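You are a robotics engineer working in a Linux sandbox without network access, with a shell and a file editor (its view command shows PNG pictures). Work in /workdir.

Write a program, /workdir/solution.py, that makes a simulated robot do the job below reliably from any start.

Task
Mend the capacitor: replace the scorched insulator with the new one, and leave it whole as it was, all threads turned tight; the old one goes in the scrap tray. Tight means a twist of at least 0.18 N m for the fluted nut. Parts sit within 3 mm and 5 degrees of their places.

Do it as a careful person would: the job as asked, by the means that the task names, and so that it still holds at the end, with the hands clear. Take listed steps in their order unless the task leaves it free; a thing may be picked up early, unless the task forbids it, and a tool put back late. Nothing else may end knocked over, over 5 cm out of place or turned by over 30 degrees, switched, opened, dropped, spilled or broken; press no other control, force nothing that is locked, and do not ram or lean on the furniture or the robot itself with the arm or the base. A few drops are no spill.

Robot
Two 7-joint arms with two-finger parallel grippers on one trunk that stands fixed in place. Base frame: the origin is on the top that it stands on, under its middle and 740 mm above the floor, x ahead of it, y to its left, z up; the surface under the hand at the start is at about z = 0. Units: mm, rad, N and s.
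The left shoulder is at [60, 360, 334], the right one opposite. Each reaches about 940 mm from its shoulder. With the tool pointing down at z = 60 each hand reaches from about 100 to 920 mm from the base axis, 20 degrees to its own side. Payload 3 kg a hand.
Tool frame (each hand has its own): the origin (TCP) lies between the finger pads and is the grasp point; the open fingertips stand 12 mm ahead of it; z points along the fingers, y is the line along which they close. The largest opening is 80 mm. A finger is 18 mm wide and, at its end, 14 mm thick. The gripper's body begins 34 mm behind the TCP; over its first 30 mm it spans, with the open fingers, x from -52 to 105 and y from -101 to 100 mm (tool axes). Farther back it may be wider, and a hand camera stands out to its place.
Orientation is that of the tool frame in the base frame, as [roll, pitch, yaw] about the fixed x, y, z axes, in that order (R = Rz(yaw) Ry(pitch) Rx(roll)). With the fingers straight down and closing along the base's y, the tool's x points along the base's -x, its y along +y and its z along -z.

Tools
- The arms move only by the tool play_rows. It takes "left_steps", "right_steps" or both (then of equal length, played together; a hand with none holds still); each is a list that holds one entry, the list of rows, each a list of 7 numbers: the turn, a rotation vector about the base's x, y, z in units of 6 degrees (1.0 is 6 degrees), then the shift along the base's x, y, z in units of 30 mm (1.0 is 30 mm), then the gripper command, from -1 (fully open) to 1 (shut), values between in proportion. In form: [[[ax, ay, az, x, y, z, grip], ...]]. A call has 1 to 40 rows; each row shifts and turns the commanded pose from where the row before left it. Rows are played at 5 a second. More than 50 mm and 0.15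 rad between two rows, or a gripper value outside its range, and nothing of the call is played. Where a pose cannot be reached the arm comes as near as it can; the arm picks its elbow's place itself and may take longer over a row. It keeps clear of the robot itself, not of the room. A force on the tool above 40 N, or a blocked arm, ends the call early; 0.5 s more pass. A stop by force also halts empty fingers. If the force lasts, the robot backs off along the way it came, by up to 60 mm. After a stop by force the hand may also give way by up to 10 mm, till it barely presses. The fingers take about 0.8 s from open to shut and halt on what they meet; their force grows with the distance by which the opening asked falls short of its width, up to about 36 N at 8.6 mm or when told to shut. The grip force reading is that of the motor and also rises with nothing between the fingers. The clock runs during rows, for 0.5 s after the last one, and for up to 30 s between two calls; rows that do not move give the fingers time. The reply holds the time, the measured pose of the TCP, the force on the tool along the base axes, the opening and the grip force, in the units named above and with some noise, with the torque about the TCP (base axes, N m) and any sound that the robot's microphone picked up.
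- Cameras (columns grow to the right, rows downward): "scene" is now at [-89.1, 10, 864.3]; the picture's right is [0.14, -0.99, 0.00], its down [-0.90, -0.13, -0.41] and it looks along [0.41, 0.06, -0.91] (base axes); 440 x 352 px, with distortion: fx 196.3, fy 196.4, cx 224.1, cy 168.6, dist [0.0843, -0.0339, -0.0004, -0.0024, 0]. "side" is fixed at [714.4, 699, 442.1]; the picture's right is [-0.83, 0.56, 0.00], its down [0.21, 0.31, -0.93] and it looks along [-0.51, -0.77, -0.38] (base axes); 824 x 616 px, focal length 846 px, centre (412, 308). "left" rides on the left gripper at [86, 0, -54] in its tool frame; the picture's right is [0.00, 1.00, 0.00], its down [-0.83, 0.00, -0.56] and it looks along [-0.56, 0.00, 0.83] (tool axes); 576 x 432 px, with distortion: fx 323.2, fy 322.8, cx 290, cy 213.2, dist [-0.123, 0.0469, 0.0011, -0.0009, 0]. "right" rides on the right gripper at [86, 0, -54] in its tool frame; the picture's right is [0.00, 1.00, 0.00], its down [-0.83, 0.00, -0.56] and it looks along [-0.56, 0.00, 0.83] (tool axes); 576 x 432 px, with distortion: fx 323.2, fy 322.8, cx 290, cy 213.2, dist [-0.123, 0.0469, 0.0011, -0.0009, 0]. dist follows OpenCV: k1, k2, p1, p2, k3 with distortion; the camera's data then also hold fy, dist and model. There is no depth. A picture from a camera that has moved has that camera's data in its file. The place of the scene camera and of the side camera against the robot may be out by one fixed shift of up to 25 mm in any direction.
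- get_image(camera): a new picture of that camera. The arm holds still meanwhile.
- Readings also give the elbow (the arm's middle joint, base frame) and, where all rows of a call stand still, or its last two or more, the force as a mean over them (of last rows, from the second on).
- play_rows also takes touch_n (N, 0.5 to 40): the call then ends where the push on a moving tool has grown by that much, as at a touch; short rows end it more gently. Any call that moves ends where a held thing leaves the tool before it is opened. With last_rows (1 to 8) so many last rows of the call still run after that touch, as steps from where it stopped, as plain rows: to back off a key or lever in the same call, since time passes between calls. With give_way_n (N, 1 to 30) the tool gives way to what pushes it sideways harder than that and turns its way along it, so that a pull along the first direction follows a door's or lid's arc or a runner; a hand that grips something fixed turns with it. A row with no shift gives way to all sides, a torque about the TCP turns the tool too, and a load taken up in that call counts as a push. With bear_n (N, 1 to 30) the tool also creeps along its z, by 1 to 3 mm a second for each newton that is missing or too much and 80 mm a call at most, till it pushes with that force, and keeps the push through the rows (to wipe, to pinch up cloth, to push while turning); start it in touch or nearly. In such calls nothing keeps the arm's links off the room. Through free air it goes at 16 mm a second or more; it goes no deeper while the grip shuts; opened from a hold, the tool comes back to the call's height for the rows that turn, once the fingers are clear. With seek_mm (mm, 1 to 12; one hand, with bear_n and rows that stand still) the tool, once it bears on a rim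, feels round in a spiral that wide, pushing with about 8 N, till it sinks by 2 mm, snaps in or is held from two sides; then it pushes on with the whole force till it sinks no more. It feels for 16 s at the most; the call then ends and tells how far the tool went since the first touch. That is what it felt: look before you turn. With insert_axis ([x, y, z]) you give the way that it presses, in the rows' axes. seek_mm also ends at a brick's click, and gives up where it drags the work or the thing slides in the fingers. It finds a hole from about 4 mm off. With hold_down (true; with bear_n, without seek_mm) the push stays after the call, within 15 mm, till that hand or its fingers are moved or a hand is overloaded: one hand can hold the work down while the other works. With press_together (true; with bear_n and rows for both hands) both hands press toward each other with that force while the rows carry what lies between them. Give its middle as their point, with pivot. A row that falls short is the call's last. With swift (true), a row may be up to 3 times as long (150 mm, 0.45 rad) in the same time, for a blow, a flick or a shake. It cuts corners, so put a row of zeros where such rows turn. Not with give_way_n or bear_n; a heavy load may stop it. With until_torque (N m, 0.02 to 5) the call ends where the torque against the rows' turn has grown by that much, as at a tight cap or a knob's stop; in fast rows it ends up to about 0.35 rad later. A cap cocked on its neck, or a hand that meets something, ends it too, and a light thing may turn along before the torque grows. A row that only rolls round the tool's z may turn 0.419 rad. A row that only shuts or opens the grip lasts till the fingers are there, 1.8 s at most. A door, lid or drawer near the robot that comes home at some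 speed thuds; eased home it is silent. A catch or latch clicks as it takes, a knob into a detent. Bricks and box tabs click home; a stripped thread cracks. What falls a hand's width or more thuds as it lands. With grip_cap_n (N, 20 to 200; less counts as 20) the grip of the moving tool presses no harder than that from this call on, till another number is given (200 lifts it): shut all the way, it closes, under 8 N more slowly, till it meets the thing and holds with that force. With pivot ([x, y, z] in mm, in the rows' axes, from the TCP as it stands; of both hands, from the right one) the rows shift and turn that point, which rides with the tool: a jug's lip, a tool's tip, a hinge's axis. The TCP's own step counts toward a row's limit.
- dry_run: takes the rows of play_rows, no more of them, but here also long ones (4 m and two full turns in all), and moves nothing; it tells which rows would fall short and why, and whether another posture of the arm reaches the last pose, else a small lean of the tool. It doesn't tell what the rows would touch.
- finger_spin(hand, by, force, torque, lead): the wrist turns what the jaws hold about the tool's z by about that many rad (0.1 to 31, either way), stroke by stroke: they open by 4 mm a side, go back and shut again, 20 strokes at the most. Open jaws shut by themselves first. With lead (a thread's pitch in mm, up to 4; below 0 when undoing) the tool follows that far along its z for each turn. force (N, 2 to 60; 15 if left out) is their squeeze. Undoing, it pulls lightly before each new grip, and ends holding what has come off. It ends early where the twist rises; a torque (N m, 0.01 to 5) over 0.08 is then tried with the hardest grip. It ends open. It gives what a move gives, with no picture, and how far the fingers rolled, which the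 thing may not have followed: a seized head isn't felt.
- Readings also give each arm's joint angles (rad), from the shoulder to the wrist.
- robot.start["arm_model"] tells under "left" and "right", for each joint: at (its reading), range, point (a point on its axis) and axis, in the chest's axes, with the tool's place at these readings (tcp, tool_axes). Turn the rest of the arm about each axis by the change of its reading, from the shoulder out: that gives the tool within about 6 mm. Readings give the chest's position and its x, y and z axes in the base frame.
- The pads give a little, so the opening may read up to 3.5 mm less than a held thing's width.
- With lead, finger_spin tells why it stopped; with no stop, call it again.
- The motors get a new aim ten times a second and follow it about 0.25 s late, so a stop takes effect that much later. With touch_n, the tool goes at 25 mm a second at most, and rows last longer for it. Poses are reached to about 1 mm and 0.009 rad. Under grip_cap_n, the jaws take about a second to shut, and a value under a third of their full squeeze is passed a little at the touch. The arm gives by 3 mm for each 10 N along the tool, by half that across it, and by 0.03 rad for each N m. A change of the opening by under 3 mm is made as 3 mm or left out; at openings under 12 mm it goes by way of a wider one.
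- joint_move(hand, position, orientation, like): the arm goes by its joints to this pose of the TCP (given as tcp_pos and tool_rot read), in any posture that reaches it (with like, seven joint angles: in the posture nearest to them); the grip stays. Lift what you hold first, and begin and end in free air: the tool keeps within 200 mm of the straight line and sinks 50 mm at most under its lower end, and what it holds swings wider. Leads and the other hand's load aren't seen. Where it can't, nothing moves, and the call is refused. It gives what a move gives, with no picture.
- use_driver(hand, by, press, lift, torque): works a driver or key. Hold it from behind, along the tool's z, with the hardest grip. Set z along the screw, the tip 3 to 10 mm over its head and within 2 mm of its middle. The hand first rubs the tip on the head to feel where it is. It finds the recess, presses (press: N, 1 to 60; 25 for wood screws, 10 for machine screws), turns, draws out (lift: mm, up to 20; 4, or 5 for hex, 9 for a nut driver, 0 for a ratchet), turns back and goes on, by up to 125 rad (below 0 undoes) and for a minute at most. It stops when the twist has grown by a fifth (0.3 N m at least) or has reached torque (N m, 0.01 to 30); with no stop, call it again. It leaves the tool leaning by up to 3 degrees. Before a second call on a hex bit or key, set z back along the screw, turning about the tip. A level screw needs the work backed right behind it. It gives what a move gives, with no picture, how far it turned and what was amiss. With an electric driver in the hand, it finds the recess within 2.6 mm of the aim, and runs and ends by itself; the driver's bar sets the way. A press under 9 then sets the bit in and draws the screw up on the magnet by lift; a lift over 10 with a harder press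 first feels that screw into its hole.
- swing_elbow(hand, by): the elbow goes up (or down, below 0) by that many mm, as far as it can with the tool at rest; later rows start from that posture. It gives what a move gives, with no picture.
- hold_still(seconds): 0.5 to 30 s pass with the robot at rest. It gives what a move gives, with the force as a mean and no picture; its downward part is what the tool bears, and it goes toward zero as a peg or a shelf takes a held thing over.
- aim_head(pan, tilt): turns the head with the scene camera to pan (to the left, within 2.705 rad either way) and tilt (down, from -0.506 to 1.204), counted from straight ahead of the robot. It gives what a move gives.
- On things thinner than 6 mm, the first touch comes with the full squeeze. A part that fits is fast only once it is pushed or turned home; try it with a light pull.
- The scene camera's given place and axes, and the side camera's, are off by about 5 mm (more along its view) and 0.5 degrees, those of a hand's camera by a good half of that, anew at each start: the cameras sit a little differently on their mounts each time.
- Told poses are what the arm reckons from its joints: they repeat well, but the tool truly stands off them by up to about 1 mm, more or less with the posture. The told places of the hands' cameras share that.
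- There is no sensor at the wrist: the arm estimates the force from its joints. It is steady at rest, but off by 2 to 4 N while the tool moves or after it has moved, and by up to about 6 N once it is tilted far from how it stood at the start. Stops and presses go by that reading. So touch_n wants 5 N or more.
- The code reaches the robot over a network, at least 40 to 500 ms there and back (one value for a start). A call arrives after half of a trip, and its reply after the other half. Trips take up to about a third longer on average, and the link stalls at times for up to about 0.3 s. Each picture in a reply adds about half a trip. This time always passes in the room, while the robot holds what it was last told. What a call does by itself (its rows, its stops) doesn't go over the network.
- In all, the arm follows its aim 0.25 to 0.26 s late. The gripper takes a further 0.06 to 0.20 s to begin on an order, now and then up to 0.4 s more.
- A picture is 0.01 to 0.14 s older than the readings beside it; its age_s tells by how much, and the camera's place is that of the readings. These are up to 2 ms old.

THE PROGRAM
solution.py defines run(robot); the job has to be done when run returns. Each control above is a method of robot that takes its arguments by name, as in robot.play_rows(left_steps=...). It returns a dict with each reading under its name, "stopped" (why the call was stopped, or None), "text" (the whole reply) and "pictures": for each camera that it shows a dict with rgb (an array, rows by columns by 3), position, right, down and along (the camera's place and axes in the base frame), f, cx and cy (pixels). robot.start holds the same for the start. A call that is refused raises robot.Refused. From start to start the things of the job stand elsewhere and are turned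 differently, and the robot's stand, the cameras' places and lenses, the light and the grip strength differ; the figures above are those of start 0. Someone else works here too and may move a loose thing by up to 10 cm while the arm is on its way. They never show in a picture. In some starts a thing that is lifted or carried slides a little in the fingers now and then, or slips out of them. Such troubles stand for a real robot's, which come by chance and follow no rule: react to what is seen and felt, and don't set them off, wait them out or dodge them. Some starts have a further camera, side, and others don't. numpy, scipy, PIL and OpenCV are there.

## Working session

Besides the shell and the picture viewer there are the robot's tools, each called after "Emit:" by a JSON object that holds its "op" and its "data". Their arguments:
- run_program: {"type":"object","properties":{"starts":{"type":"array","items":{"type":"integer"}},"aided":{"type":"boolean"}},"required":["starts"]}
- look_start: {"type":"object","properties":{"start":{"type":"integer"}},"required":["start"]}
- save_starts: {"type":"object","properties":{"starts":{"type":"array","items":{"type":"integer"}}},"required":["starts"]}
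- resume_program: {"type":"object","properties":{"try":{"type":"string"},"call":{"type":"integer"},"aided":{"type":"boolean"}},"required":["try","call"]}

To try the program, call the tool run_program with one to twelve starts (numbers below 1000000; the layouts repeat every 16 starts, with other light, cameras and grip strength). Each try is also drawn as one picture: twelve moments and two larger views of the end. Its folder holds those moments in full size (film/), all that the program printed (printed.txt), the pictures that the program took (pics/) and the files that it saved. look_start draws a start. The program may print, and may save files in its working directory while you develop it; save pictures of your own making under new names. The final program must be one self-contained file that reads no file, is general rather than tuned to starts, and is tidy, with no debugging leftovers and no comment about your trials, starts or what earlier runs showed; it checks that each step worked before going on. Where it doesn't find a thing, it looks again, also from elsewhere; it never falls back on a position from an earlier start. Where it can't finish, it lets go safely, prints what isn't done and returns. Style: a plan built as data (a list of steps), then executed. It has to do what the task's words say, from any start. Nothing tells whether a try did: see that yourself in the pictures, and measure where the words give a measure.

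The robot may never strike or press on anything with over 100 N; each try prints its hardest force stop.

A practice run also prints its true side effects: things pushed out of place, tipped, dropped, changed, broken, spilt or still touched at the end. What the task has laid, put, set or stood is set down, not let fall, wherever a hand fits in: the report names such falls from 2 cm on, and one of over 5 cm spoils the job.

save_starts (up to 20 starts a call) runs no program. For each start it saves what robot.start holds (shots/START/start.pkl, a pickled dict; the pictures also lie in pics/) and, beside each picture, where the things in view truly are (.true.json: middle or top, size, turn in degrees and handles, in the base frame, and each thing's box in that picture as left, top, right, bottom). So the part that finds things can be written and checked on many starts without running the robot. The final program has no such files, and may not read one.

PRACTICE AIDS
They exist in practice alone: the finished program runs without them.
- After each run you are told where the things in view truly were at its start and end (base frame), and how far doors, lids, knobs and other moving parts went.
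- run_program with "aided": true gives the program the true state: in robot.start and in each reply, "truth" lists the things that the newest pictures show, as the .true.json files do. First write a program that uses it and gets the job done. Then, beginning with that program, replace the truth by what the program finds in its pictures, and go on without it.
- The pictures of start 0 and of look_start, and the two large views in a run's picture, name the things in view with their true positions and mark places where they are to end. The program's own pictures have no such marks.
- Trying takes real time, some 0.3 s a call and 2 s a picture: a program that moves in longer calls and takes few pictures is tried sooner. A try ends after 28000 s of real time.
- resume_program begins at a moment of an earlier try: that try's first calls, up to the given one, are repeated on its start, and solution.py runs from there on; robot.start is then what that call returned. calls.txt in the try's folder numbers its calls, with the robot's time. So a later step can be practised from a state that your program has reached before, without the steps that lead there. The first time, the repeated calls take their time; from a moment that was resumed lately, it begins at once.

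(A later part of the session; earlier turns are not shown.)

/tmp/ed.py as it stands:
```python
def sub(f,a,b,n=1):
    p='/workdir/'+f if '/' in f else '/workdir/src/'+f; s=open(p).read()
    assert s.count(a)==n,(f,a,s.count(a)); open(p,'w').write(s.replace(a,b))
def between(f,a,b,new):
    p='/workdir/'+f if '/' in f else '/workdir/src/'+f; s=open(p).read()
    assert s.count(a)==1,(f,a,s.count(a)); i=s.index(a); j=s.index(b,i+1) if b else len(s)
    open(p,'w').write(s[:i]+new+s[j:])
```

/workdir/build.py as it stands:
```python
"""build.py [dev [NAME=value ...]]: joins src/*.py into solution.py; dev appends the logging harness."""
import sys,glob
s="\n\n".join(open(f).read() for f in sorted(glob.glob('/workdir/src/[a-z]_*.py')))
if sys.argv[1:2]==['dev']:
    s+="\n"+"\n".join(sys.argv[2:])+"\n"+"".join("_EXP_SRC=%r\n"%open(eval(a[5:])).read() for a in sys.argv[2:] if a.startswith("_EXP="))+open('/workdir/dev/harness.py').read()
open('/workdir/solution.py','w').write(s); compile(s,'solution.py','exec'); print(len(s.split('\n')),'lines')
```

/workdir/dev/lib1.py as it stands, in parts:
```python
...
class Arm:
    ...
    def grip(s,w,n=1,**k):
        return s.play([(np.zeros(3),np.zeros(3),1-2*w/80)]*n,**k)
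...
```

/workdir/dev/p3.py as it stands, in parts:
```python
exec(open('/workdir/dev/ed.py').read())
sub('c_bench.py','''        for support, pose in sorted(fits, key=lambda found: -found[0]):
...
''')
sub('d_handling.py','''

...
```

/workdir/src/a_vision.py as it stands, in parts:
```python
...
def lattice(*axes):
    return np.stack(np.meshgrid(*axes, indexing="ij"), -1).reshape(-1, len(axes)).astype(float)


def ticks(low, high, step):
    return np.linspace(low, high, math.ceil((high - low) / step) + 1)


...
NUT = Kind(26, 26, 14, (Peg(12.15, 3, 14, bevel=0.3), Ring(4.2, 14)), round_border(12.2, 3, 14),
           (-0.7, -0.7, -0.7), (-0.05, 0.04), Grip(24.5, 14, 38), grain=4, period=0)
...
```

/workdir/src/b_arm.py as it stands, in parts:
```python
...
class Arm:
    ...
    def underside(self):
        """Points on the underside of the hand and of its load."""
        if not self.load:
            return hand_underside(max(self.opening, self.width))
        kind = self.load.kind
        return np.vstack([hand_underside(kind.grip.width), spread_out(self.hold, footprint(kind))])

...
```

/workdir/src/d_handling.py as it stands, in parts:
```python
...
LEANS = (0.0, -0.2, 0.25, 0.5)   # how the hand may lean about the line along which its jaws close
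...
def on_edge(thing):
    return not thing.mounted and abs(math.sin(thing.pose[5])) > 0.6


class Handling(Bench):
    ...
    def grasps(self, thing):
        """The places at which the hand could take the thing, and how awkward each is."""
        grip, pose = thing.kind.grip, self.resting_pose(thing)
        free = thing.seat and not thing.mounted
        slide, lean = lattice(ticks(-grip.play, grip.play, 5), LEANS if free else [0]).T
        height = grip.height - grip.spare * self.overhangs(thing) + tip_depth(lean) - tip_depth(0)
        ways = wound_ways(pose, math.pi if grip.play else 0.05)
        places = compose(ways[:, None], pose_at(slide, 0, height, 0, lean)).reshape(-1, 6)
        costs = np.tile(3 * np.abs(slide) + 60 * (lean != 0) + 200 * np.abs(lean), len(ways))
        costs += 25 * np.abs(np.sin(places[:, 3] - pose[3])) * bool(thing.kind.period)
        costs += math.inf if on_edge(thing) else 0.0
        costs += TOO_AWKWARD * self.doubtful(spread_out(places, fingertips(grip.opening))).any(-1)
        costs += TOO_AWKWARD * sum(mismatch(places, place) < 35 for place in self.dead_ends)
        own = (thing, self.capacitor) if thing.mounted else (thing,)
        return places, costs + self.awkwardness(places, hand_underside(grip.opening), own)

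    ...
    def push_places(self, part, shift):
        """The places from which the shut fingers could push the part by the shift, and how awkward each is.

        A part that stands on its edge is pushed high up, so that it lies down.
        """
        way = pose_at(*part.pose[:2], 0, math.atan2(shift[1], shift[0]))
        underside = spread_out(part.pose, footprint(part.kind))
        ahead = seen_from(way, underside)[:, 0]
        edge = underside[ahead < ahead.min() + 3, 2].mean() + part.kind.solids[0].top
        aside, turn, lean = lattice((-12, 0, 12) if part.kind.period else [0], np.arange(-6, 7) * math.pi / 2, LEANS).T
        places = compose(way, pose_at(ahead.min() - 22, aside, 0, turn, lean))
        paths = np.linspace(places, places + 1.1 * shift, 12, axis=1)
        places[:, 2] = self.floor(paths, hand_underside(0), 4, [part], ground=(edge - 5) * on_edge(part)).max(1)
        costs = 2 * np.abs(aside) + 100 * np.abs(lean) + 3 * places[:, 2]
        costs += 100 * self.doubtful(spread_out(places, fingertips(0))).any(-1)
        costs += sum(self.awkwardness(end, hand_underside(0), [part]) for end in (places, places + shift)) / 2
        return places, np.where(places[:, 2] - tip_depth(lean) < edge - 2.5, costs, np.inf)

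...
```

```bash
cd /workdir; cat > dev/p4.py <<'EOF'
exec(open('/workdir/dev/ed.py').read())
sub('d_handling.py','''        free = thing.seat and not thing.mounted
        slide, lean = lattice(ticks(-grip.play, grip.play, 5), LEANS if free else [0]).T
''','''        free = thing.seat and not thing.mounted
        play = grip.play or 5 * (free and thing.kind is NUT)
        slide, lean = lattice(ticks(-play, play, 5), LEANS if free else [0]).T
''')
sub('d_handling.py','''np.tile(3 * np.abs(slide) + 60''','''np.tile((3 if grip.play else 20) * np.abs(slide) + 60''')
sub('d_handling.py','''        aside, turn, lean = lattice((-12, 0, 12) if part.kind.period else [0], np.arange(-6, 7) * math.pi / 2, LEANS).T
''','''        asides = (-12, 0, 12) if part.kind.period else (-4, 0, 4)
        aside, turn, lean = lattice(asides, np.arange(-24, 25) * math.pi / 8, LEANS).T
''')
sub('d_handling.py','''        costs = 2 * np.abs(aside) + 100 * np.abs(lean) + 3''','''        costs = 2 * np.abs(aside) + 60 * np.abs(np.sin(2 * turn)) + 100 * np.abs(lean) + 3''')
EOF
python3 dev/p4.py; OMP_NUM_THREADS=1 python3 dev/t25.py 029_start{35,36,37,40,45,46} 2>&1 | tail -30; python3 build.py dev "_DROP=0.012"; cat dev/inc.sh
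```

```text
2935 355 new insul [108 106 -0 -1.47 l0.00] grasp inf [114 46 12 -10.89 l-0.00] | 5 ops  inf/418 shift [  13. -119.] at [84 214 22 -10.89 l-0.00] 2s
2936 168 first nut [337 93 15 0.00 l0.00] grasp 180 [337 93 31 -0.80 l0.50]
2937 214 second nu [148 99 14 0.00 l0.00] grasp 340 [143 100 31 3.10 l0.50] | 36 ops  122/28 shift [  -0. -140.] at [144 134 39 3.14 l0.25] 13s
2940 132 first nut [245 65 14 0.00 l0.00] grasp 340 [240 64 31 3.40 l0.50] | 26 ops  inf/244 shift [-10.  17.] at [269 33 71 -7.33 l-0.00] 8s
2945 241 clamp bri [419 66 1 -1.06 l-0.00] grasp inf [440 26 14 -10.49 l-0.00] | 6 ops  110/28 shift [-35. -19.] at [444 94 19 0.11 l-0.00] 2s
2946 289 clamp bri [277 187 14 0.50 l0.00] grasp inf [317 208 14 -8.93 l-0.00] | 3 ops  inf/323 shift [ 19. -35.] at [256 201 51 -10.50 l-0.00] 1s
2124 lines
#!/bin/bash
# inc.sh RUN: the incidents of a batch
for d in /workdir/runs/$1_*; do echo "== $(basename $d)"; grep "INJECTED\|SETBACK\|PLAY_ROWS\|UNEXPECTED\|NOTE \[\"right hand\|Traceback\|seek()" $d/log.txt | sed 's/right joints allow a turn[^]]*]//; s/  */ /g' | cut -c1-${2:-130} | head -${3:-14}; done
```

```bash
cd /workdir; python3 - <<'EOF'
exec(open('/workdir/dev/ed.py').read())
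sub('d_handling.py','''        edge = underside[ahead < ahead.min() + 3, 2].mean() + part.kind.solids[0].top
''','''        rim = underside[ahead < ahead.min() + 3, 2].mean() + 0.55 * part.kind.solids[0].top
''')
sub('d_handling.py','ground=(edge - 5) * on_edge(part)','ground=(rim - 1) * on_edge(part)')
sub('d_handling.py','< edge - 2.5, costs','< rim, costs')
EOF
python3 build.py dev "_DROP=0.012"
```

```text
2124 lines
```

Emit:
{"op": "run_program", "data": {"starts": [48,49,50,51,52,53,55,56,57,58,59,61], "aided": true}}

```text
start 48: the program ran to its end; ended at 681 s after 503 calls; force stops 0; side effects: none; picture: runs/032_start48/film.png
truly, at the start (base frame, mm): capacitor chassis middle [302.0, 158.0, 46.0], turned -61.0 degrees; stand-off middle [278.0, 202.0, 28.0], turned -61.0 degrees; stand-off middle [326.0, 114.0, 28.0], turned -61.0 degrees; new insulator middle [202.0, -71.0, 25.0], turned -80.0 degrees; terminal plate middle [302.0, 158.0, 72.0], turned -61.0 degrees; clamp bridge middle [302.0, 158.0, 64.0], turned -61.0 degrees; fluted nut middle [278.0, 202.0, 76.0], turned -61.0 degrees; fluted nut middle [326.0, 114.0, 76.0], turned -61.0 degrees; scorched insulator middle [302.0, 158.0, 50.0], turned -61.0 degrees; scrap top [357.0, -118.0, 4.0], turned -91.0 degrees; spares carton middle [650.0, 650.0, 85.0], turned -93.0 degrees; leaflet middle [570.0, 94.0, 133.0], turned -85.0 degrees; plate rest middle [240.0, 400.0, 11.0], turned -90.0 degrees; scrap tray middle [357.0, -118.0, 18.0], turned -91.0 degrees
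truly, at the end (base frame, mm): 
take off second nut: the second nut slipped out of the fingers
take off terminal plate: the terminal plate slipped out of the fingers
take off terminal plate: the terminal plate has fallen and is not to be seen
take off terminal plate: not found: terminal plate
take off terminal plate: the terminal plate has fallen and is not to be seen
take off terminal plate: not found: terminal plate
take off terminal plate: not found: terminal plate
take off terminal plate: the hand has no way to grip the terminal plate
take off terminal plate: the hand has no way to grip the terminal plate
Not done: take off terminal plate; scrap scorched insulator; put on new insulator; put on terminal plate; put on clamp bridge; put on first nut; screw tight first nut; put on second nut; screw tight second nut; put back capacitor; inspect capacitor; withdraw
calls 499 clock 681 real 932

start 49: the program ran to its end; ended at 1166 s after 873 calls; force stops 0; side effects: none; picture: runs/032_start49/film.png
truly, at the start (base frame, mm): capacitor chassis middle [161.0, 142.0, 46.0], turned -156.0 degrees; stand-off middle [207.0, 162.0, 28.0], turned -156.0 degrees; stand-off middle [116.0, 121.0, 28.0], turned -156.0 degrees; lower plate middle [161.0, 142.0, 45.0], turned -156.0 degrees; new insulator middle [238.0, -97.0, 25.0], turned -111.0 degrees; terminal plate middle [161.0, 142.0, 72.0], turned -156.0 degrees; clamp bridge middle [161.0, 142.0, 64.0], turned -156.0 degrees; fluted nut middle [207.0, 162.0, 76.0], turned -156.0 degrees; fluted nut middle [116.0, 121.0, 76.0], turned -156.0 degrees; scorched insulator middle [161.0, 142.0, 50.0], turned -156.0 degrees; scrap top [400.0, -182.0, 4.0], turned -93.0 degrees; leaflet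 middle [584.0, 117.0, 133.0], turned -92.0 degrees; spares carton middle [650.0, 600.0, 85.0], turned -93.0 degrees; scrap tray middle [400.0, -182.0, 18.0], turned -93.0 degrees; plate rest middle [240.0, 350.0, 11.0], turned -90.0 degrees
truly, at the end (base frame, mm): capacitor chassis middle [162.0, 141.0, 46.0], turned -155.0 degrees; stand-off middle [207.0, 162.0, 28.0], turned -155.0 degrees; stand-off middle [116.0, 120.0, 28.0], turned -155.0 degrees; lower plate middle [162.0, 141.0, 45.0], turned -155.0 degrees; new insulator middle [161.0, 141.0, 50.0], turned -155.0 degrees; terminal plate middle [161.0, 141.0, 72.0], turned -156.0 degrees; clamp bridge middle [161.0, 142.0, 64.0], turned -155.0 degrees; fluted nut middle [207.0, 162.0, 76.0], turned -34.0 degrees; fluted nut middle [116.0, 120.0, 76.0], turned -110.0 degrees; scorched insulator middle [401.0, -185.0, 7.0], turned 88.0 degrees; scrap top [401.0, -182.0, 4.0], turned -93.0 degrees; plate rest middle [240.0, 350.0, 11.0], turned -90.0 degrees; insulator rest middle [238.0, -97.0, 11.0], turned -111.0 degrees
take off second nut: the second nut slipped out of the fingers
take off second nut: the right arm was stopped: stopped in row 6 (right hand): the arm was blocked (arm near the robot's body); the commanded pose is now the measured one
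put on first nut: the first nut slipped out of the fingers
put on first nut: the first nut stuck 7 mm above its seat
put on first nut: the first nut did not find the studs
put on first nut: the first nut slipped out of the fingers
put on second nut: the second nut slipped out of the fingers
The capacitor is mended and the scorched insulator lies in the scrap tray.
calls 865 clock 1166 real 1767

start 50: the program ran to its end; ended at 973 s after 693 calls; force stops 1, the hardest at 40 N; side effects: hc burnt was dropped, not set down; hc slab was dropped, not set down; picture: runs/032_start50/film.png
truly, at the start (base frame, mm): capacitor chassis middle [275.0, 159.0, 46.0], turned -32.0 degrees; stand-off middle [232.0, 185.0, 28.0], turned -32.0 degrees; stand-off middle [317.0, 133.0, 28.0], turned -32.0 degrees; new insulator middle [133.0, -87.0, 25.0], turned -75.0 degrees; terminal plate middle [275.0, 159.0, 72.0], turned -32.0 degrees; clamp bridge middle [275.0, 159.0, 64.0], turned -32.0 degrees; fluted nut middle [232.0, 185.0, 76.0], turned -32.0 degrees; fluted nut middle [317.0, 133.0, 76.0], turned -32.0 degrees; scorched insulator middle [275.0, 159.0, 50.0], turned -32.0 degrees; scrap top [314.0, -101.0, 4.0], turned -113.0 degrees; leaflet middle [585.0, 149.0, 133.0], turned -103.0 degrees; scrap tray middle [314.0, -101.0, 18.0], turned -113.0 degrees; spares carton middle [650.0, 650.0, 85.0], turned -93.0 degrees; plate rest middle [240.0, 400.0, 11.0], turned -90.0 degrees; insulator rest middle [133.0, -87.0, 11.0], turned -75.0 degrees
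truly, at the end (base frame, mm): capacitor chassis middle [275.0, 158.0, 46.0], turned -32.0 degrees; stand-off middle [232.0, 184.0, 28.0], turned -32.0 degrees; stand-off middle [317.0, 132.0, 28.0], turned -32.0 degrees; lower plate middle [274.0, 159.0, 45.0], turned -31.0 degrees; new insulator middle [317.0, -159.0, 3.0], turned 83.0 degrees; terminal plate middle [356.0, 293.0, 19.0], turned -25.0 degrees; clamp bridge middle [156.0, -30.0, 5.0], turned -58.0 degrees; fluted nut middle [118.0, 125.0, 7.0], turned 155.0 degrees; fluted nut middle [368.0, 207.0, 7.0], turned 87.0 degrees; scorched insulator middle [348.0, -25.0, 3.0], turned 1.0 degrees; scrap top [336.0, 57.0, 28.0], turned -3.0 degrees; scrap tray middle [336.0, 51.0, 40.0], turned -3.0 degrees; insulator rest middle [132.0, -87.0, 11.0], turned -74.0 degrees
take off first nut: the first nut slipped out of the fingers
scrap scorched insulator: the scorched insulator slipped out of the fingers
scrap scorched insulator: the scorched insulator slipped out of the fingers
scrap scorched insulator: the scorched insulator slipped out of the fingers
scrap scorched insulator: the scorched insulator slipped out of the fingers
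scrap scorched insulator: the scorched insulator slipped out of the fingers
scrap scorched insulator: the hand has no way to grip the scorched insulator
scrap scorched insulator: the hand has no way to grip the scorched insulator
scrap scorched insulator: the hand has no way to grip the scorched insulator
Not done: scrap scorched insulator; put on new insulator; put on terminal plate; put on clamp bridge; put on first nut; screw tight first nut; put on second nut; screw tight second nut; put back capacitor; inspect capacitor; withdraw
calls 681 clock 973 real 1207

start 51: the program ran to its end; ended at 813 s after 615 calls; force stops 0; side effects: hc burnt was dropped, not set down; picture: runs/032_start51/film.png
truly, at the start (base frame, mm): capacitor chassis middle [182.0, 147.0, 46.0], turned -83.0 degrees; stand-off middle [176.0, 196.0, 28.0], turned -83.0 degrees; stand-off middle [188.0, 97.0, 28.0], turned -83.0 degrees; new insulator middle [192.0, -78.0, 25.0], turned -68.0 degrees; terminal plate middle [182.0, 147.0, 72.0], turned -83.0 degrees; clamp bridge middle [182.0, 147.0, 64.0], turned -83.0 degrees; fluted nut middle [176.0, 196.0, 76.0], turned -83.0 degrees; fluted nut middle [188.0, 97.0, 76.0], turned -83.0 degrees; scorched insulator middle [182.0, 147.0, 50.0], turned -83.0 degrees; scrap top [366.0, -123.0, 4.0], turned -87.0 degrees; leaflet middle [466.0, 253.0, 133.0], turned -80.0 degrees; spares carton middle [650.0, 650.0, 85.0], turned -93.0 degrees; scrap tray middle [366.0, -123.0, 18.0], turned -87.0 degrees; plate rest middle [240.0, 400.0, 11.0], turned -90.0 degrees
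truly, at the end (base frame, mm): capacitor chassis middle [211.0, 146.0, 46.0], turned -83.0 degrees; stand-off middle [205.0, 195.0, 28.0], turned -83.0 degrees; stand-off middle [217.0, 96.0, 28.0], turned -83.0 degrees; lower plate middle [211.0, 146.0, 45.0], turned -83.0 degrees; new insulator middle [192.0, -78.0, 25.0], turned -68.0 degrees; terminal plate middle [92.0, 148.0, 19.0], turned -71.0 degrees; clamp bridge middle [500.0, -115.0, 5.0], turned -84.0 degrees; fluted nut middle [587.0, -87.0, 13.0], turned -123.0 degrees; fluted nut middle [477.0, -248.0, 7.0], turned -42.0 degrees; scorched insulator middle [460.0, -138.0, 3.0], turned -83.0 degrees; scrap top [365.0, -123.0, 4.0], turned -88.0 degrees; scrap tray middle [365.0, -123.0, 18.0], turned -88.0 degrees; insulator rest middle [192.0, -78.0, 11.0], turned -68.0 degrees
take off first nut: the first nut slipped out of the fingers
take off first nut: the first nut was not where the pictures had shown it
take off first nut: the jaws did not shut on the first nut
take off first nut: the first nut slipped out of the fingers
scrap scorched insulator: the scorched insulator slipped out of the fingers
scrap scorched insulator: the hand has no way to grip the scorched insulator
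scrap scorched insulator: the hand has no way to grip the scorched insulator
scrap scorched insulator: the hand has no way to grip the scorched insulator
scrap scorched insulator: the hand has no way to grip the scorched insulator
scrap scorched insulator: the hand has no way to grip the scorched insulator
scrap scorched insulator: the hand has no way to grip the scorched insulator
scrap scorched insulator: the hand has no way to grip the scorched insulator
Not done: scrap scorched insulator; put on new insulator; put on terminal plate; put on clamp bridge; put on first nut; screw tight first nut; put on second nut; screw tight second nut; put back capacitor; inspect capacitor; withdraw
calls 609 clock 813 real 1094

start 52: the program ran to its end; ended at 1222 s after 848 calls; force stops 0; side effects: none; picture: runs/032_start52/film.png
truly, at the start (base frame, mm): capacitor chassis middle [276.0, 180.0, 46.0], turned -72.0 degrees; stand-off middle [260.0, 228.0, 28.0], turned -72.0 degrees; stand-off middle [291.0, 133.0, 28.0], turned -72.0 degrees; new insulator middle [243.0, -64.0, 25.0], turned -107.0 degrees; terminal plate middle [276.0, 180.0, 72.0], turned -72.0 degrees; clamp bridge middle [276.0, 180.0, 64.0], turned -72.0 degrees; fluted nut middle [260.0, 228.0, 76.0], turned -72.0 degrees; fluted nut middle [291.0, 133.0, 76.0], turned -72.0 degrees; scorched insulator middle [276.0, 180.0, 50.0], turned -72.0 degrees; scrap top [430.0, -145.0, 4.0], turned -82.0 degrees; leaflet middle [545.0, 242.0, 133.0], turned -79.0 degrees; spares carton middle [650.0, 650.0, 85.0], turned -93.0 degrees; scrap tray middle [430.0, -145.0, 18.0], turned -82.0 degrees; plate rest middle [240.0, 400.0, 11.0], turned -90.0 degrees; insulator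 rest middle [243.0, -64.0, 11.0], turned -107.0 degrees
truly, at the end (base frame, mm): capacitor chassis middle [275.0, 180.0, 46.0], turned -72.0 degrees; stand-off middle [260.0, 227.0, 28.0], turned -72.0 degrees; stand-off middle [290.0, 132.0, 28.0], turned -72.0 degrees; new insulator middle [275.0, 179.0, 50.0], turned -73.0 degrees; terminal plate middle [275.0, 179.0, 72.0], turned -72.0 degrees; clamp bridge middle [274.0, 180.0, 64.0], turned -73.0 degrees; fluted nut middle [260.0, 227.0, 76.0], turned -125.0 degrees; fluted nut middle [290.0, 132.0, 76.0], turned -63.0 degrees; scorched insulator middle [433.0, -142.0, 7.0], turned -84.0 degrees; scrap top [433.0, -144.0, 4.0], turned -84.0 degrees; leaflet middle [545.0, 242.0, 133.0], turned -79.0 degrees; insulator rest middle [243.0, -64.0, 11.0], turned -107.0 degrees; plate rest middle [240.0, 400.0, 11.0], turned -90.0 degrees
take off clamp bridge: the clamp bridge slipped out of the fingers
scrap scorched insulator: the scorched insulator slipped out of the fingers
put on clamp bridge: the clamp bridge slipped out of the fingers
put on clamp bridge: the clamp bridge slipped out of the fingers
The capacitor is mended and the scorched insulator lies in the scrap tray.
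calls 842 clock 1222 real 1785

start 53: the program ran to its end; ended at 1346 s after 981 calls; force stops 0; side effects: hc nut0 on the floor; picture: runs/032_start53/film.png
truly, at the start (base frame, mm): capacitor chassis middle [191.0, 124.0, 46.0], turned -88.0 degrees; stand-off middle [189.0, 173.0, 28.0], turned -88.0 degrees; stand-off middle [192.0, 74.0, 28.0], turned -88.0 degrees; new insulator middle [250.0, -95.0, 25.0], turned -102.0 degrees; terminal plate middle [191.0, 124.0, 72.0], turned -88.0 degrees; clamp bridge middle [191.0, 124.0, 64.0], turned -88.0 degrees; fluted nut middle [189.0, 173.0, 76.0], turned -88.0 degrees; fluted nut middle [192.0, 74.0, 76.0], turned -88.0 degrees; scorched insulator middle [191.0, 124.0, 50.0], turned -88.0 degrees; scrap top [475.0, -114.0, 4.0], turned -93.0 degrees; leaflet middle [447.0, 254.0, 133.0], turned -88.0 degrees; scrap tray middle [475.0, -114.0, 18.0], turned -93.0 degrees; plate rest middle [240.0, 400.0, 11.0], turned -90.0 degrees; spares carton middle [650.0, 650.0, 85.0], turned -93.0 degrees
truly, at the end (base frame, mm): capacitor chassis middle [190.0, 123.0, 46.0], turned -88.0 degrees; stand-off middle [188.0, 173.0, 28.0], turned -88.0 degrees; stand-off middle [191.0, 73.0, 28.0], turned -88.0 degrees; new insulator middle [190.0, 124.0, 50.0], turned -88.0 degrees; terminal plate middle [190.0, 123.0, 72.0], turned -88.0 degrees; clamp bridge middle [190.0, 122.0, 64.0], turned -89.0 degrees; fluted nut middle [1028.0, 598.0, -727.0], turned -22.0 degrees; fluted nut middle [189.0, 173.0, 76.0], turned -29.0 degrees; scorched insulator middle [456.0, -115.0, 7.0], turned -93.0 degrees; scrap top [475.0, -114.0, 4.0], turned -93.0 degrees; leaflet middle [447.0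, 254.0, 133.0], turned -88.0 degrees; insulator rest middle [249.0, -95.0, 11.0], turned -102.0 degrees; scrap tray middle [475.0, -114.0, 18.0], turned -93.0 degrees; plate rest middle [240.0, 400.0, 11.0], turned -90.0 degrees
take off second nut: the second nut slipped out of the fingers
scrap scorched insulator: the scorched insulator slipped out of the fingers
put on new insulator: the new insulator slipped out of the fingers
put on new insulator: the new insulator slipped out of the fingers
put on new insulator: the new insulator slipped out of the fingers
put on first nut: the first nut slipped out of the fingers
put on second nut: the hand has no way to grip the second nut
put on second nut: the hand has no way to grip the second nut
put on second nut: the hand has no way to grip the second nut
put on second nut: the hand has no way to grip the second nut
put on second nut: the hand has no way to grip the second nut
put on second nut: the hand has no way to grip the second nut
put on second nut: the hand has no way to grip the second nut
put on second nut: the hand has no way to grip the second nut
Not done: put on second nut; screw tight second nut; put back capacitor; inspect capacitor; withdraw
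calls 969 clock 1346 real 1909

start 55: the program ran to its end; ended at 1532 s after 931 calls; force stops 0; side effects: none; picture: runs/032_start55/film.png
truly, at the start (base frame, mm): capacitor chassis middle [173.0, 149.0, 46.0], turned -78.0 degrees; stand-off middle [162.0, 198.0, 28.0], turned -78.0 degrees; stand-off middle [183.0, 100.0, 28.0], turned -78.0 degrees; lower plate middle [173.0, 149.0, 45.0], turned -78.0 degrees; new insulator middle [344.0, -193.0, 25.0], turned -62.0 degrees; terminal plate middle [173.0, 149.0, 72.0], turned -78.0 degrees; clamp bridge middle [173.0, 149.0, 64.0], turned -78.0 degrees; fluted nut middle [162.0, 198.0, 76.0], turned -78.0 degrees; fluted nut middle [183.0, 100.0, 76.0], turned -78.0 degrees; scorched insulator middle [173.0, 149.0, 50.0], turned -78.0 degrees; scrap top [359.0, 50.0, 4.0], turned -86.0 degrees; leaflet middle [574.0, 105.0, 133.0], turned -95.0 degrees; spares carton middle [650.0, 600.0, 85.0], turned -93.0 degrees; scrap tray middle [359.0, 50.0, 18.0], turned -86.0 degrees; insulator rest middle [344.0, -193.0, 11.0], turned -62.0 degrees; plate rest middle [240.0, 350.0, 11.0], turned -90.0 degrees
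truly, at the end (base frame, mm): capacitor chassis middle [176.0, 145.0, 46.0], turned -78.0 degrees; stand-off middle [166.0, 194.0, 28.0], turned -78.0 degrees; stand-off middle [186.0, 96.0, 28.0], turned -79.0 degrees; lower plate middle [176.0, 145.0, 45.0], turned -79.0 degrees; new insulator middle [177.0, 146.0, 50.0], turned -78.0 degrees; terminal plate middle [177.0, 146.0, 72.0], turned -78.0 degrees; clamp bridge middle [176.0, 145.0, 64.0], turned -79.0 degrees; fluted nut middle [166.0, 194.0, 76.0], turned -155.0 degrees; fluted nut middle [186.0, 96.0, 76.0], turned -48.0 degrees; scorched insulator middle [362.0, 53.0, 7.0], turned -85.0 degrees; scrap top [362.0, 51.0, 4.0], turned -85.0 degrees; scrap tray middle [362.0, 51.0, 18.0], turned -85.0 degrees; plate rest middle [240.0, 350.0, 11.0], turned -90.0 degrees
put on clamp bridge: the clamp bridge slipped out of the fingers
put on clamp bridge: the clamp bridge slipped out of the fingers
screw tight first nut: the first nut did not come tight
The capacitor is mended and the scorched insulator lies in the scrap tray.
calls 927 clock 1532 real 2346

start 56: the program ran to its end; ended at 1584 s after 875 calls; force stops 0; side effects: none; picture: runs/032_start56/film.png
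truly, at the start (base frame, mm): capacitor chassis middle [283.0, 87.0, 46.0], turned -67.0 degrees; stand-off middle [264.0, 133.0, 28.0], turned -67.0 degrees; stand-off middle [302.0, 41.0, 28.0], turned -67.0 degrees; new insulator middle [110.0, -142.0, 25.0], turned -111.0 degrees; terminal plate middle [283.0, 87.0, 72.0], turned -67.0 degrees; clamp bridge middle [283.0, 87.0, 64.0], turned -67.0 degrees; fluted nut middle [264.0, 133.0, 76.0], turned -67.0 degrees; fluted nut middle [302.0, 41.0, 76.0], turned -67.0 degrees; scorched insulator middle [283.0, 87.0, 50.0], turned -67.0 degrees; scrap top [397.0, -231.0, 4.0], turned -109.0 degrees; leaflet middle [532.0, 149.0, 133.0], turned -91.0 degrees; scrap tray middle [397.0, -231.0, 18.0], turned -109.0 degrees; spares carton middle [650.0, 550.0, 85.0], turned -93.0 degrees; plate rest middle [240.0, 300.0, 11.0], turned -90.0 degrees
truly, at the end (base frame, mm): capacitor chassis middle [282.0, 86.0, 46.0], turned -67.0 degrees; stand-off middle [263.0, 132.0, 28.0], turned -67.0 degrees; stand-off middle [302.0, 40.0, 28.0], turned -67.0 degrees; new insulator middle [282.0, 87.0, 50.0], turned -67.0 degrees; terminal plate middle [283.0, 86.0, 72.0], turned -67.0 degrees; clamp bridge middle [282.0, 86.0, 64.0], turned -67.0 degrees; fluted nut middle [263.0, 132.0, 76.0], turned -82.0 degrees; fluted nut middle [255.0, -36.0, 7.0], turned 149.0 degrees; scorched insulator middle [398.0, -229.0, 7.0], turned -109.0 degrees; scrap top [398.0, -232.0, 4.0], turned -109.0 degrees; insulator rest middle [110.0, -142.0, 11.0], turned -111.0 degrees; scrap tray middle [398.0, -232.0, 18.0], turned -109.0 degrees; leaflet middle [532.0, 149.0, 133.0], turned -91.0 degrees
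take off first nut: the first nut slipped out of the fingers
put on second nut: the second nut slipped out of the fingers
put on second nut: the second nut slipped out of the fingers
put on second nut: the second nut slipped out of the fingers
put on second nut: the second nut slipped out of the fingers
put on second nut: the jaws did not shut on the second nut
put on second nut: the jaws did not shut on the second nut
put on second nut: the jaws did not shut on the second nut
put on second nut: the jaws did not shut on the second nut
Not done: put on second nut; screw tight second nut; put back capacitor; inspect capacitor; withdraw
calls 867 clock 1584 real 1915

start 57: the program ran to its end; ended at 2120 s after 1275 calls; force stops 0; side effects: none; picture: runs/032_start57/film.png
truly, at the start (base frame, mm): capacitor chassis middle [148.0, 126.0, 46.0], turned -75.0 degrees; stand-off middle [136.0, 175.0, 28.0], turned -75.0 degrees; stand-off middle [161.0, 78.0, 28.0], turned -75.0 degrees; lower plate middle [148.0, 126.0, 45.0], turned -75.0 degrees; new insulator middle [251.0, -116.0, 25.0], turned -92.0 degrees; terminal plate middle [148.0, 126.0, 72.0], turned -75.0 degrees; clamp bridge middle [148.0, 126.0, 64.0], turned -75.0 degrees; fluted nut middle [136.0, 175.0, 76.0], turned -75.0 degrees; fluted nut middle [161.0, 78.0, 76.0], turned -75.0 degrees; scorched insulator middle [148.0, 126.0, 50.0], turned -75.0 degrees; scrap top [396.0, -150.0, 4.0], turned -105.0 degrees; leaflet middle [551.0, 228.0, 133.0], turned -92.0 degrees; spares carton middle [650.0, 650.0, 85.0], turned -93.0 degrees; plate rest middle [240.0, 400.0, 11.0], turned -90.0 degrees; scrap tray middle [396.0, -150.0, 18.0], turned -105.0 degrees
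truly, at the end (base frame, mm): capacitor chassis middle [147.0, 106.0, 46.0], turned -76.0 degrees; stand-off middle [134.0, 154.0, 28.0], turned -76.0 degrees; stand-off middle [159.0, 57.0, 28.0], turned -76.0 degrees; lower plate middle [148.0, 106.0, 45.0], turned -76.0 degrees; new insulator middle [147.0, 107.0, 50.0], turned -76.0 degrees; terminal plate middle [146.0, 106.0, 72.0], turned -76.0 degrees; clamp bridge middle [147.0, 106.0, 64.0], turned 105.0 degrees; fluted nut middle [159.0, 57.0, 76.0], turned -120.0 degrees; fluted nut middle [134.0, 154.0, 76.0], turned -42.0 degrees; scorched insulator middle [396.0, -149.0, 7.0], turned -105.0 degrees; scrap top [397.0, -150.0, 4.0], turned -105.0 degrees; insulator rest middle [251.0, -116.0, 11.0], turned -92.0 degrees
take off clamp bridge: the clamp bridge slipped out of the fingers
take off clamp bridge: the hand has no way to grip the clamp bridge
take off clamp bridge: the hand has no way to grip the clamp bridge
take off clamp bridge: the hand has no way to grip the clamp bridge
take off terminal plate: the terminal plate slipped out of the fingers
put on new insulator: the new insulator slipped out of the fingers
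put on terminal plate: the terminal plate slipped out of the fingers
The capacitor is mended and the scorched insulator lies in the scrap tray.
calls 1267 clock 2120 real 2525

start 58: the program ran to its end; ended at 631 s after 489 calls; force stops 3, the hardest at 46 N; side effects: none; picture: runs/032_start58/film.png
truly, at the start (base frame, mm): capacitor chassis middle [225.0, 221.0, 46.0], turned -90.0 degrees; stand-off middle [225.0, 271.0, 28.0], turned -90.0 degrees; stand-off middle [224.0, 171.0, 28.0], turned -90.0 degrees; lower plate middle [225.0, 221.0, 45.0], turned -90.0 degrees; new insulator middle [125.0, -9.0, 25.0], turned -82.0 degrees; terminal plate middle [225.0, 221.0, 72.0], turned -90.0 degrees; clamp bridge middle [225.0, 221.0, 64.0], turned -90.0 degrees; fluted nut middle [225.0, 271.0, 76.0], turned -90.0 degrees; fluted nut middle [224.0, 171.0, 76.0], turned -90.0 degrees; scorched insulator middle [225.0, 221.0, 50.0], turned -90.0 degrees; scrap top [386.0, 3.0, 4.0], turned -95.0 degrees; leaflet middle [569.0, 211.0, 133.0], turned -92.0 degrees; scrap tray middle [386.0, 3.0, 18.0], turned -95.0 degrees; plate rest middle [240.0, 500.0, 11.0], turned -90.0 degrees; spares carton middle [650.0, 750.0, 85.0], turned -93.0 degrees
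truly, at the end (base frame, mm): capacitor chassis middle [243.0, 200.0, 46.0], turned -90.0 degrees; stand-off middle [243.0, 250.0, 28.0], turned -90.0 degrees; stand-off middle [243.0, 150.0, 28.0], turned -90.0 degrees; lower plate middle [243.0, 200.0, 45.0], turned -90.0 degrees; new insulator middle [510.0, -148.0, 3.0], turned -89.0 degrees; terminal plate middle [248.0, -20.0, 19.0], turned -96.0 degrees; clamp bridge middle [104.0, 172.0, 5.0], turned -50.0 degrees; fluted nut middle [343.0, 210.0, 7.0], turned -32.0 degrees; fluted nut middle [332.0, 303.0, 7.0], turned -41.0 degrees; scorched insulator middle [387.0, 3.0, 7.0], turned -94.0 degrees; scrap top [387.0, 4.0, 4.0], turned -94.0 degrees; scrap tray middle [387.0, 4.0, 18.0], turned -94.0 degrees
take off first nut: the first nut slipped out of the fingers
put on new insulator: the right arm was stopped: out of reach
put on new insulator: the new insulator slipped out of the fingers
put on new insulator: the right arm fell short of its goal
put on new insulator: the right arm was stopped: stopped in row 2 (right hand): the force on the tool passed its limit at 46 N (the readings are from after the stop); the commanded pose is now the measured one
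put on new insulator: the right arm fell short of its goal
put on new insulator: the right arm was stopped: stopped in row 2 (right hand): the force on the tool passed its limit at 43 N (the readings are from after the stop); the commanded pose is now the measured one
put on new insulator: the right arm fell short of its goal
put on new insulator: the right arm was stopped: stopped in row 2 (right hand): the force on the tool passed its limit at 45 N (the readings are from after the stop); the commanded pose is now the measured one
Not done: put on new insulator; put on terminal plate; put on clamp bridge; put on first nut; screw tight first nut; put on second nut; screw tight second nut; put back capacitor; inspect capacitor; withdraw
calls 485 clock 630 real 885

start 59: the program ran to its end; ended at 94 s after 66 calls; force stops 0; side effects: none; picture: runs/032_start59/film.png
truly, at the start (base frame, mm): capacitor chassis middle [233.0, 265.0, 46.0], turned -109.0 degrees; stand-off middle [250.0, 312.0, 28.0], turned -109.0 degrees; stand-off middle [217.0, 218.0, 28.0], turned -109.0 degrees; new insulator middle [154.0, -14.0, 25.0], turned -87.0 degrees; terminal plate middle [233.0, 265.0, 72.0], turned -109.0 degrees; clamp bridge middle [233.0, 265.0, 64.0], turned -109.0 degrees; fluted nut middle [250.0, 312.0, 76.0], turned -109.0 degrees; fluted nut middle [217.0, 218.0, 76.0], turned -109.0 degrees; scorched insulator middle [233.0, 265.0, 50.0], turned -109.0 degrees; scrap top [299.0, -68.0, 4.0], turned -107.0 degrees; leaflet middle [577.0, 166.0, 133.0], turned -80.0 degrees; plate rest middle [240.0, 500.0, 11.0], turned -90.0 degrees; spares carton middle [650.0, 750.0, 85.0], turned -93.0 degrees
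truly, at the end (base frame, mm): capacitor chassis middle [233.0, 265.0, 46.0], turned -109.0 degrees; stand-off middle [250.0, 312.0, 28.0], turned -109.0 degrees; stand-off middle [217.0, 218.0, 28.0], turned -109.0 degrees; new insulator middle [154.0, -14.0, 25.0], turned -87.0 degrees; terminal plate middle [233.0, 265.0, 72.0], turned -109.0 degrees; clamp bridge middle [233.0, 265.0, 64.0], turned -109.0 degrees; fluted nut middle [250.0, 312.0, 76.0], turned -109.0 degrees; fluted nut middle [217.0, 218.0, 76.0], turned -109.0 degrees; scorched insulator middle [233.0, 265.0, 50.0], turned -109.0 degrees; scrap top [299.0, -68.0, 4.0], turned -107.0 degrees; scrap tray middle [299.0, -68.0, 18.0], turned -107.0 degrees; insulator rest middle [154.0, -14.0, 11.0], turned -87.0 degrees; leaflet middle [577.0, 166.0, 133.0], turned -80.0 degrees
return _carry0(job, step)
  File "solution.py", line 1926, in carry_out
    action(job, *(job.things[name] for name in names))
    ~~~~~~^^^^^^^^^^^^^^^^^^^^^^^^^^^^^^^^^^^^^^^^^^^^
  File "solution.py", line 1758, in make_room
    self.shift_capacitor(site)
    ~~~~~~~~~~~~~~~~~~~~^^^^^^
  File "solution.py", line 2051, in g
    try: r = f(self, *a, **k)
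             ~^^^^^^^^^^^^^^^
  File "solution.py", line 1726, in shift_capacitor
    if grasps_for_both_ends(capacitor)[1].min() < 40:
       ~~~~~~~~~~~~~~~~~~~~^^^^^^^^^^^
  File "solution.py", line 1718, in grasps_for_both_ends
    places, costs = self.grasps(capacitor)
                    ~~~~~~~~~~~^^^^^^^^^^^
  File "solution.py", line 1328, in grasps
    play = grip.play or 5 * (free and thing.kind is NUT)
                        ~~^~~~~~~~~~~~~~~~~~~~~~~~~~~~~~
TypeError: unsupported operand type(s) for *: 'int' and 'NoneType'

calls 66 clock 94 real 107

start 61: the program ran to its end; ended at 1306 s after 802 calls; force stops 0; side effects: none; picture: runs/032_start61/film.png
truly, at the start (base frame, mm): capacitor chassis middle [300.0, 152.0, 46.0], turned -109.0 degrees; stand-off middle [316.0, 199.0, 28.0], turned -109.0 degrees; stand-off middle [283.0, 105.0, 28.0], turned -109.0 degrees; new insulator middle [235.0, -82.0, 25.0], turned -90.0 degrees; terminal plate middle [300.0, 152.0, 72.0], turned -109.0 degrees; clamp bridge middle [300.0, 152.0, 64.0], turned -109.0 degrees; fluted nut middle [316.0, 199.0, 76.0], turned -109.0 degrees; fluted nut middle [283.0, 105.0, 76.0], turned -109.0 degrees; scorched insulator middle [300.0, 152.0, 50.0], turned -109.0 degrees; scrap top [383.0, -166.0, 4.0], turned -104.0 degrees; leaflet middle [578.0, 207.0, 133.0], turned -95.0 degrees; scrap tray middle [383.0, -166.0, 18.0], turned -104.0 degrees; plate rest middle [240.0, 400.0, 11.0], turned -90.0 degrees; spares carton middle [650.0, 650.0, 85.0], turned -93.0 degrees; insulator rest middle [235.0, -82.0, 11.0], turned -90.0 degrees
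truly, at the end (base frame, mm): capacitor chassis middle [300.0, 152.0, 46.0], turned -109.0 degrees; stand-off middle [316.0, 199.0, 28.0], turned -109.0 degrees; stand-off middle [283.0, 105.0, 28.0], turned -109.0 degrees; new insulator middle [300.0, 153.0, 50.0], turned -109.0 degrees; terminal plate middle [300.0, 152.0, 72.0], turned -110.0 degrees; clamp bridge middle [300.0, 152.0, 64.0], turned -109.0 degrees; fluted nut middle [316.0, 199.0, 76.0], turned 10.0 degrees; fluted nut middle [283.0, 105.0, 76.0], turned -137.0 degrees; scorched insulator middle [385.0, -163.0, 7.0], turned -105.0 degrees; scrap top [384.0, -165.0, 4.0], turned -105.0 degrees; insulator rest middle [235.0, -82.0, 11.0], turned -90.0 degrees; leaflet middle [578.0, 207.0, 133.0], turned -95.0 degrees; plate rest middle [240.0, 400.0, 11.0], turned -90.0 degrees; scrap tray middle [384.0, -165.0, 18.0], turned -105.0 degrees
take off first nut: the first nut slipped out of the fingers
take off second nut: the second nut slipped out of the fingers
put on new insulator: the new insulator slipped out of the fingers
put on terminal plate: the terminal plate slipped out of the fingers
The capacitor is mended and the scorched insulator lies in the scrap tray.
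calls 794 clock 1306 real 1843
```

```bash
cd /workdir; cp -r src dev/v7; python3 - <<'EOF'
exec(open('/workdir/dev/ed.py').read())
sub('d_handling.py','free = thing.seat and not thing.mounted','free = bool(thing.seat) and not thing.mounted')
EOF
L=runs/032_start58/log.txt; n=$(grep -an "===== put on new" $L | cut -d: -f1); sed -n $n,$((n+75))p $L | grep -av "PIC\|LOST\|recognise(cap\|choose\|settle\|travel(.*0\.[0-9]*\]) -> None at.*XX" | sed 's/right joints allow a turn[^]]*]//; s/  */ /g' | cut -c1-210 | head -42
```

```text
 372 510.5 ===== put on new insulator real 766 cpu 34
 372 510.5 fetch(new insulator)
 372 510.5 nudge(new insulator)
 372 510.5 approach(new insulator)
 373 510.5 dry: right hand would fall short: row 34 (row 34: the arm would meet the robot's body; short by 17.0 mm and 0.0 rad; no clear posture reaches the last pose from here; it does with the tool turned by 
 374 510.5 dry: right hand would fall short: row 34 (row 34: the arm would meet the robot's body; short by 17.0 mm and 0.0 rad; no clear posture reaches the last pose from here; it does with the tool turned by 
 375 510.5 dry: right hand would fall short: row 34 (row 34: the arm would meet the robot's body; short by 17.0 mm and 0.0 rad; no clear posture reaches the last pose from here; it does with the tool turned by 
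 379 516.2 travel([128.2 -20.8 120.7 1.704]) -> None at [128.1 -20.5 120.2 1.707 0.003 0.002] q [1.32, -0.12, 0.06, 2.89, 0.02, 0.36, -0.35]
 380 516.2 recognise(new insulator,(view)) -> True 0.93[125.8 -9.8 22.3 -1.432] TRUE d=[ 0.8 -0.8] dz=-0 dyaw=-0 tilt=0
 382 520.7 feel(65.70) -> False at [127.2 -19.7 65.5 1.707 0.003 0.002] F [0.3, 0.7, 2.0]
 383 520.7 recognise(new insulator,(view)) -> True 0.90[125.6 -10.0 22.3 -1.432] TRUE d=[ 0.6 -1. ] dz=-0 dyaw=-0 tilt=0
 385 523.2 NOTE ["right hand out of reach, approached as far as the arm can: row 4 (row 4: the arm would meet the robot's body; short by 3.0 mm and 0.0 rad)"]
 385 523.2 SETBACK the right arm was stopped: out of reach
 385 523.2 recover()
 386 524.4 fetch(new insulator)
 386 524.4 nudge(new insulator)
 386 524.4 approach(new insulator)
 387 524.4 dry: right hand would fall short: row 34 (row 34: the arm would meet the robot's body; short by 22.0 mm and 0.0 rad; no clear posture reaches the last pose from here; it does with the tool turned by 
 388 524.4 dry: right hand would fall short: row 34 (row 34: the arm would meet the robot's body; short by 22.0 mm and 0.0 rad; no clear posture reaches the last pose from here; it does with the tool turned by 
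 389 524.4 dry: right hand would fall short: row 34 (row 34: the arm would meet the robot's body; short by 22.0 mm and 0.0 rad; no clear posture reaches the last pose from here; it does with the tool turned by 
 390 524.4 dry: right hand would fall short: row 34 (row 34: the arm would meet the robot's body; short by 21.0 mm and 0.0 rad; no clear posture reaches the last pose from here; it does with the tool turned by 
 394 528.0 travel([130.4 -44.7 120.7 1.709]) -> None at [130.5 -45.2 120.5 1.714 -0.003 -0.002] q [1.36, -0.18, -0.01, 2.97, -0.0, 0.35, -0.36]
 395 528.0 recognise(new insulator,(view)) -> True 0.95[125.6 -9.6 22.1 -1.433] TRUE d=[ 0.6 -0.6] dz=-0 dyaw=-0 tilt=0
 397 532.5 feel(65.70) -> False at [130.2 -43.9 65.7 1.714 -0.003 -0.002] F [0.0, -0.3, 2.3]
 398 532.5 recognise(new insulator,(view)) -> True 0.99[125.5 -9.3 22.0 -1.433] TRUE d=[ 0.5 -0.3] dz=-1 dyaw=-0 tilt=0
 400 535.6 feel(31.70) -> False at [130.0 -43.5 31.2 1.714 -0.003 -0.002] F [-0.2, 0.5, 1.8]
 401 537.0 feel(25.70,pace=2) -> False at [130.2 -43.6 25.8 1.714 -0.003 -0.002] F [-0.5, 0.0, 0.7]
 402 538.7 lift_off(new insulator)
 402 538.7 take_up(new insulator) -> None hold [34.6 -0.0 -3.9 -3.142 -0.003 -0.000] w 53.5 f 33.9
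 402 538.7 INJECTED DROP new insulator at [130.0, -43.8, 29.3] w 53.5
 403 542.6 PLAY_ROWS {'touch_n': 12} ["", 'the held thing left the tool'] [130.0, -43.8, 29.3] 53.5 [1.349, 0.244, 0.003, 2.906, 0.0, -0.01, -0.361]
 404 543.8 SETBACK the new insulator slipped out of the fingers
 404 543.8 recover()
 405 544.7 feel(32.05,force=12) -> False at [130.1 -43.7 31.9 1.714 -0.003 -0.001] F [-0.1, 0.4, -1.4]
 406 546.1 track_down(new insulator)
 409 548.7 travel([137.2 -52.9 220.0 1.844]) -> None at [137.2 -52.8 220.2 1.838 -0.003 -0.001] q [1.38, -0.56, -0.07, 2.93, -0.05, 0.77, -0.48]
 414 555.4 JOINT_MOVE {} [] [156.0, 23.2, 219.8] 65.5 [1.335, -0.283, -0.012, 2.705, -0.003, 0.716, -2.615]
 414 555.4 travel([156.4 22.8 220.0 3.944]) -> None at [156.0 23.2 219.8 3.943 0.003 -0.004] q [1.34, -0.28, -0.01, 2.7, -0.0, 0.72, -2.62]
 419 565.2 JOINT_MOVE {} [] [114.7, 8.6, 219.9] 65.5 [1.318, -0.354, 0.113, 2.766, 0.059, 0.733, 1.634]
 419 565.2 travel([114.4 8.7 220.0 -0.256]) -> None at [114.7 8.6 219.9 -0.254 -0.000 -0.004] q [1.32, -0.35, 0.11, 2.77, 0.06, 0.73, 1.63]
 420 565.2 fallen_pose(new insulator,(view,view,view)) -> [125.6 -9.5 22.2 -1.431] 0.88[125.6 -9.5 22.2 -1.431 0.002 -0.004] 0.55[194.3 204.0 27.9 -1.576 -0.023 1.522]
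 420 565.2 note_if_mounted(new insulator) -> None mounted False fell True TRUE d=[ 0.6 -0.5] dz=-0 dyaw=-0 tilt=0
```

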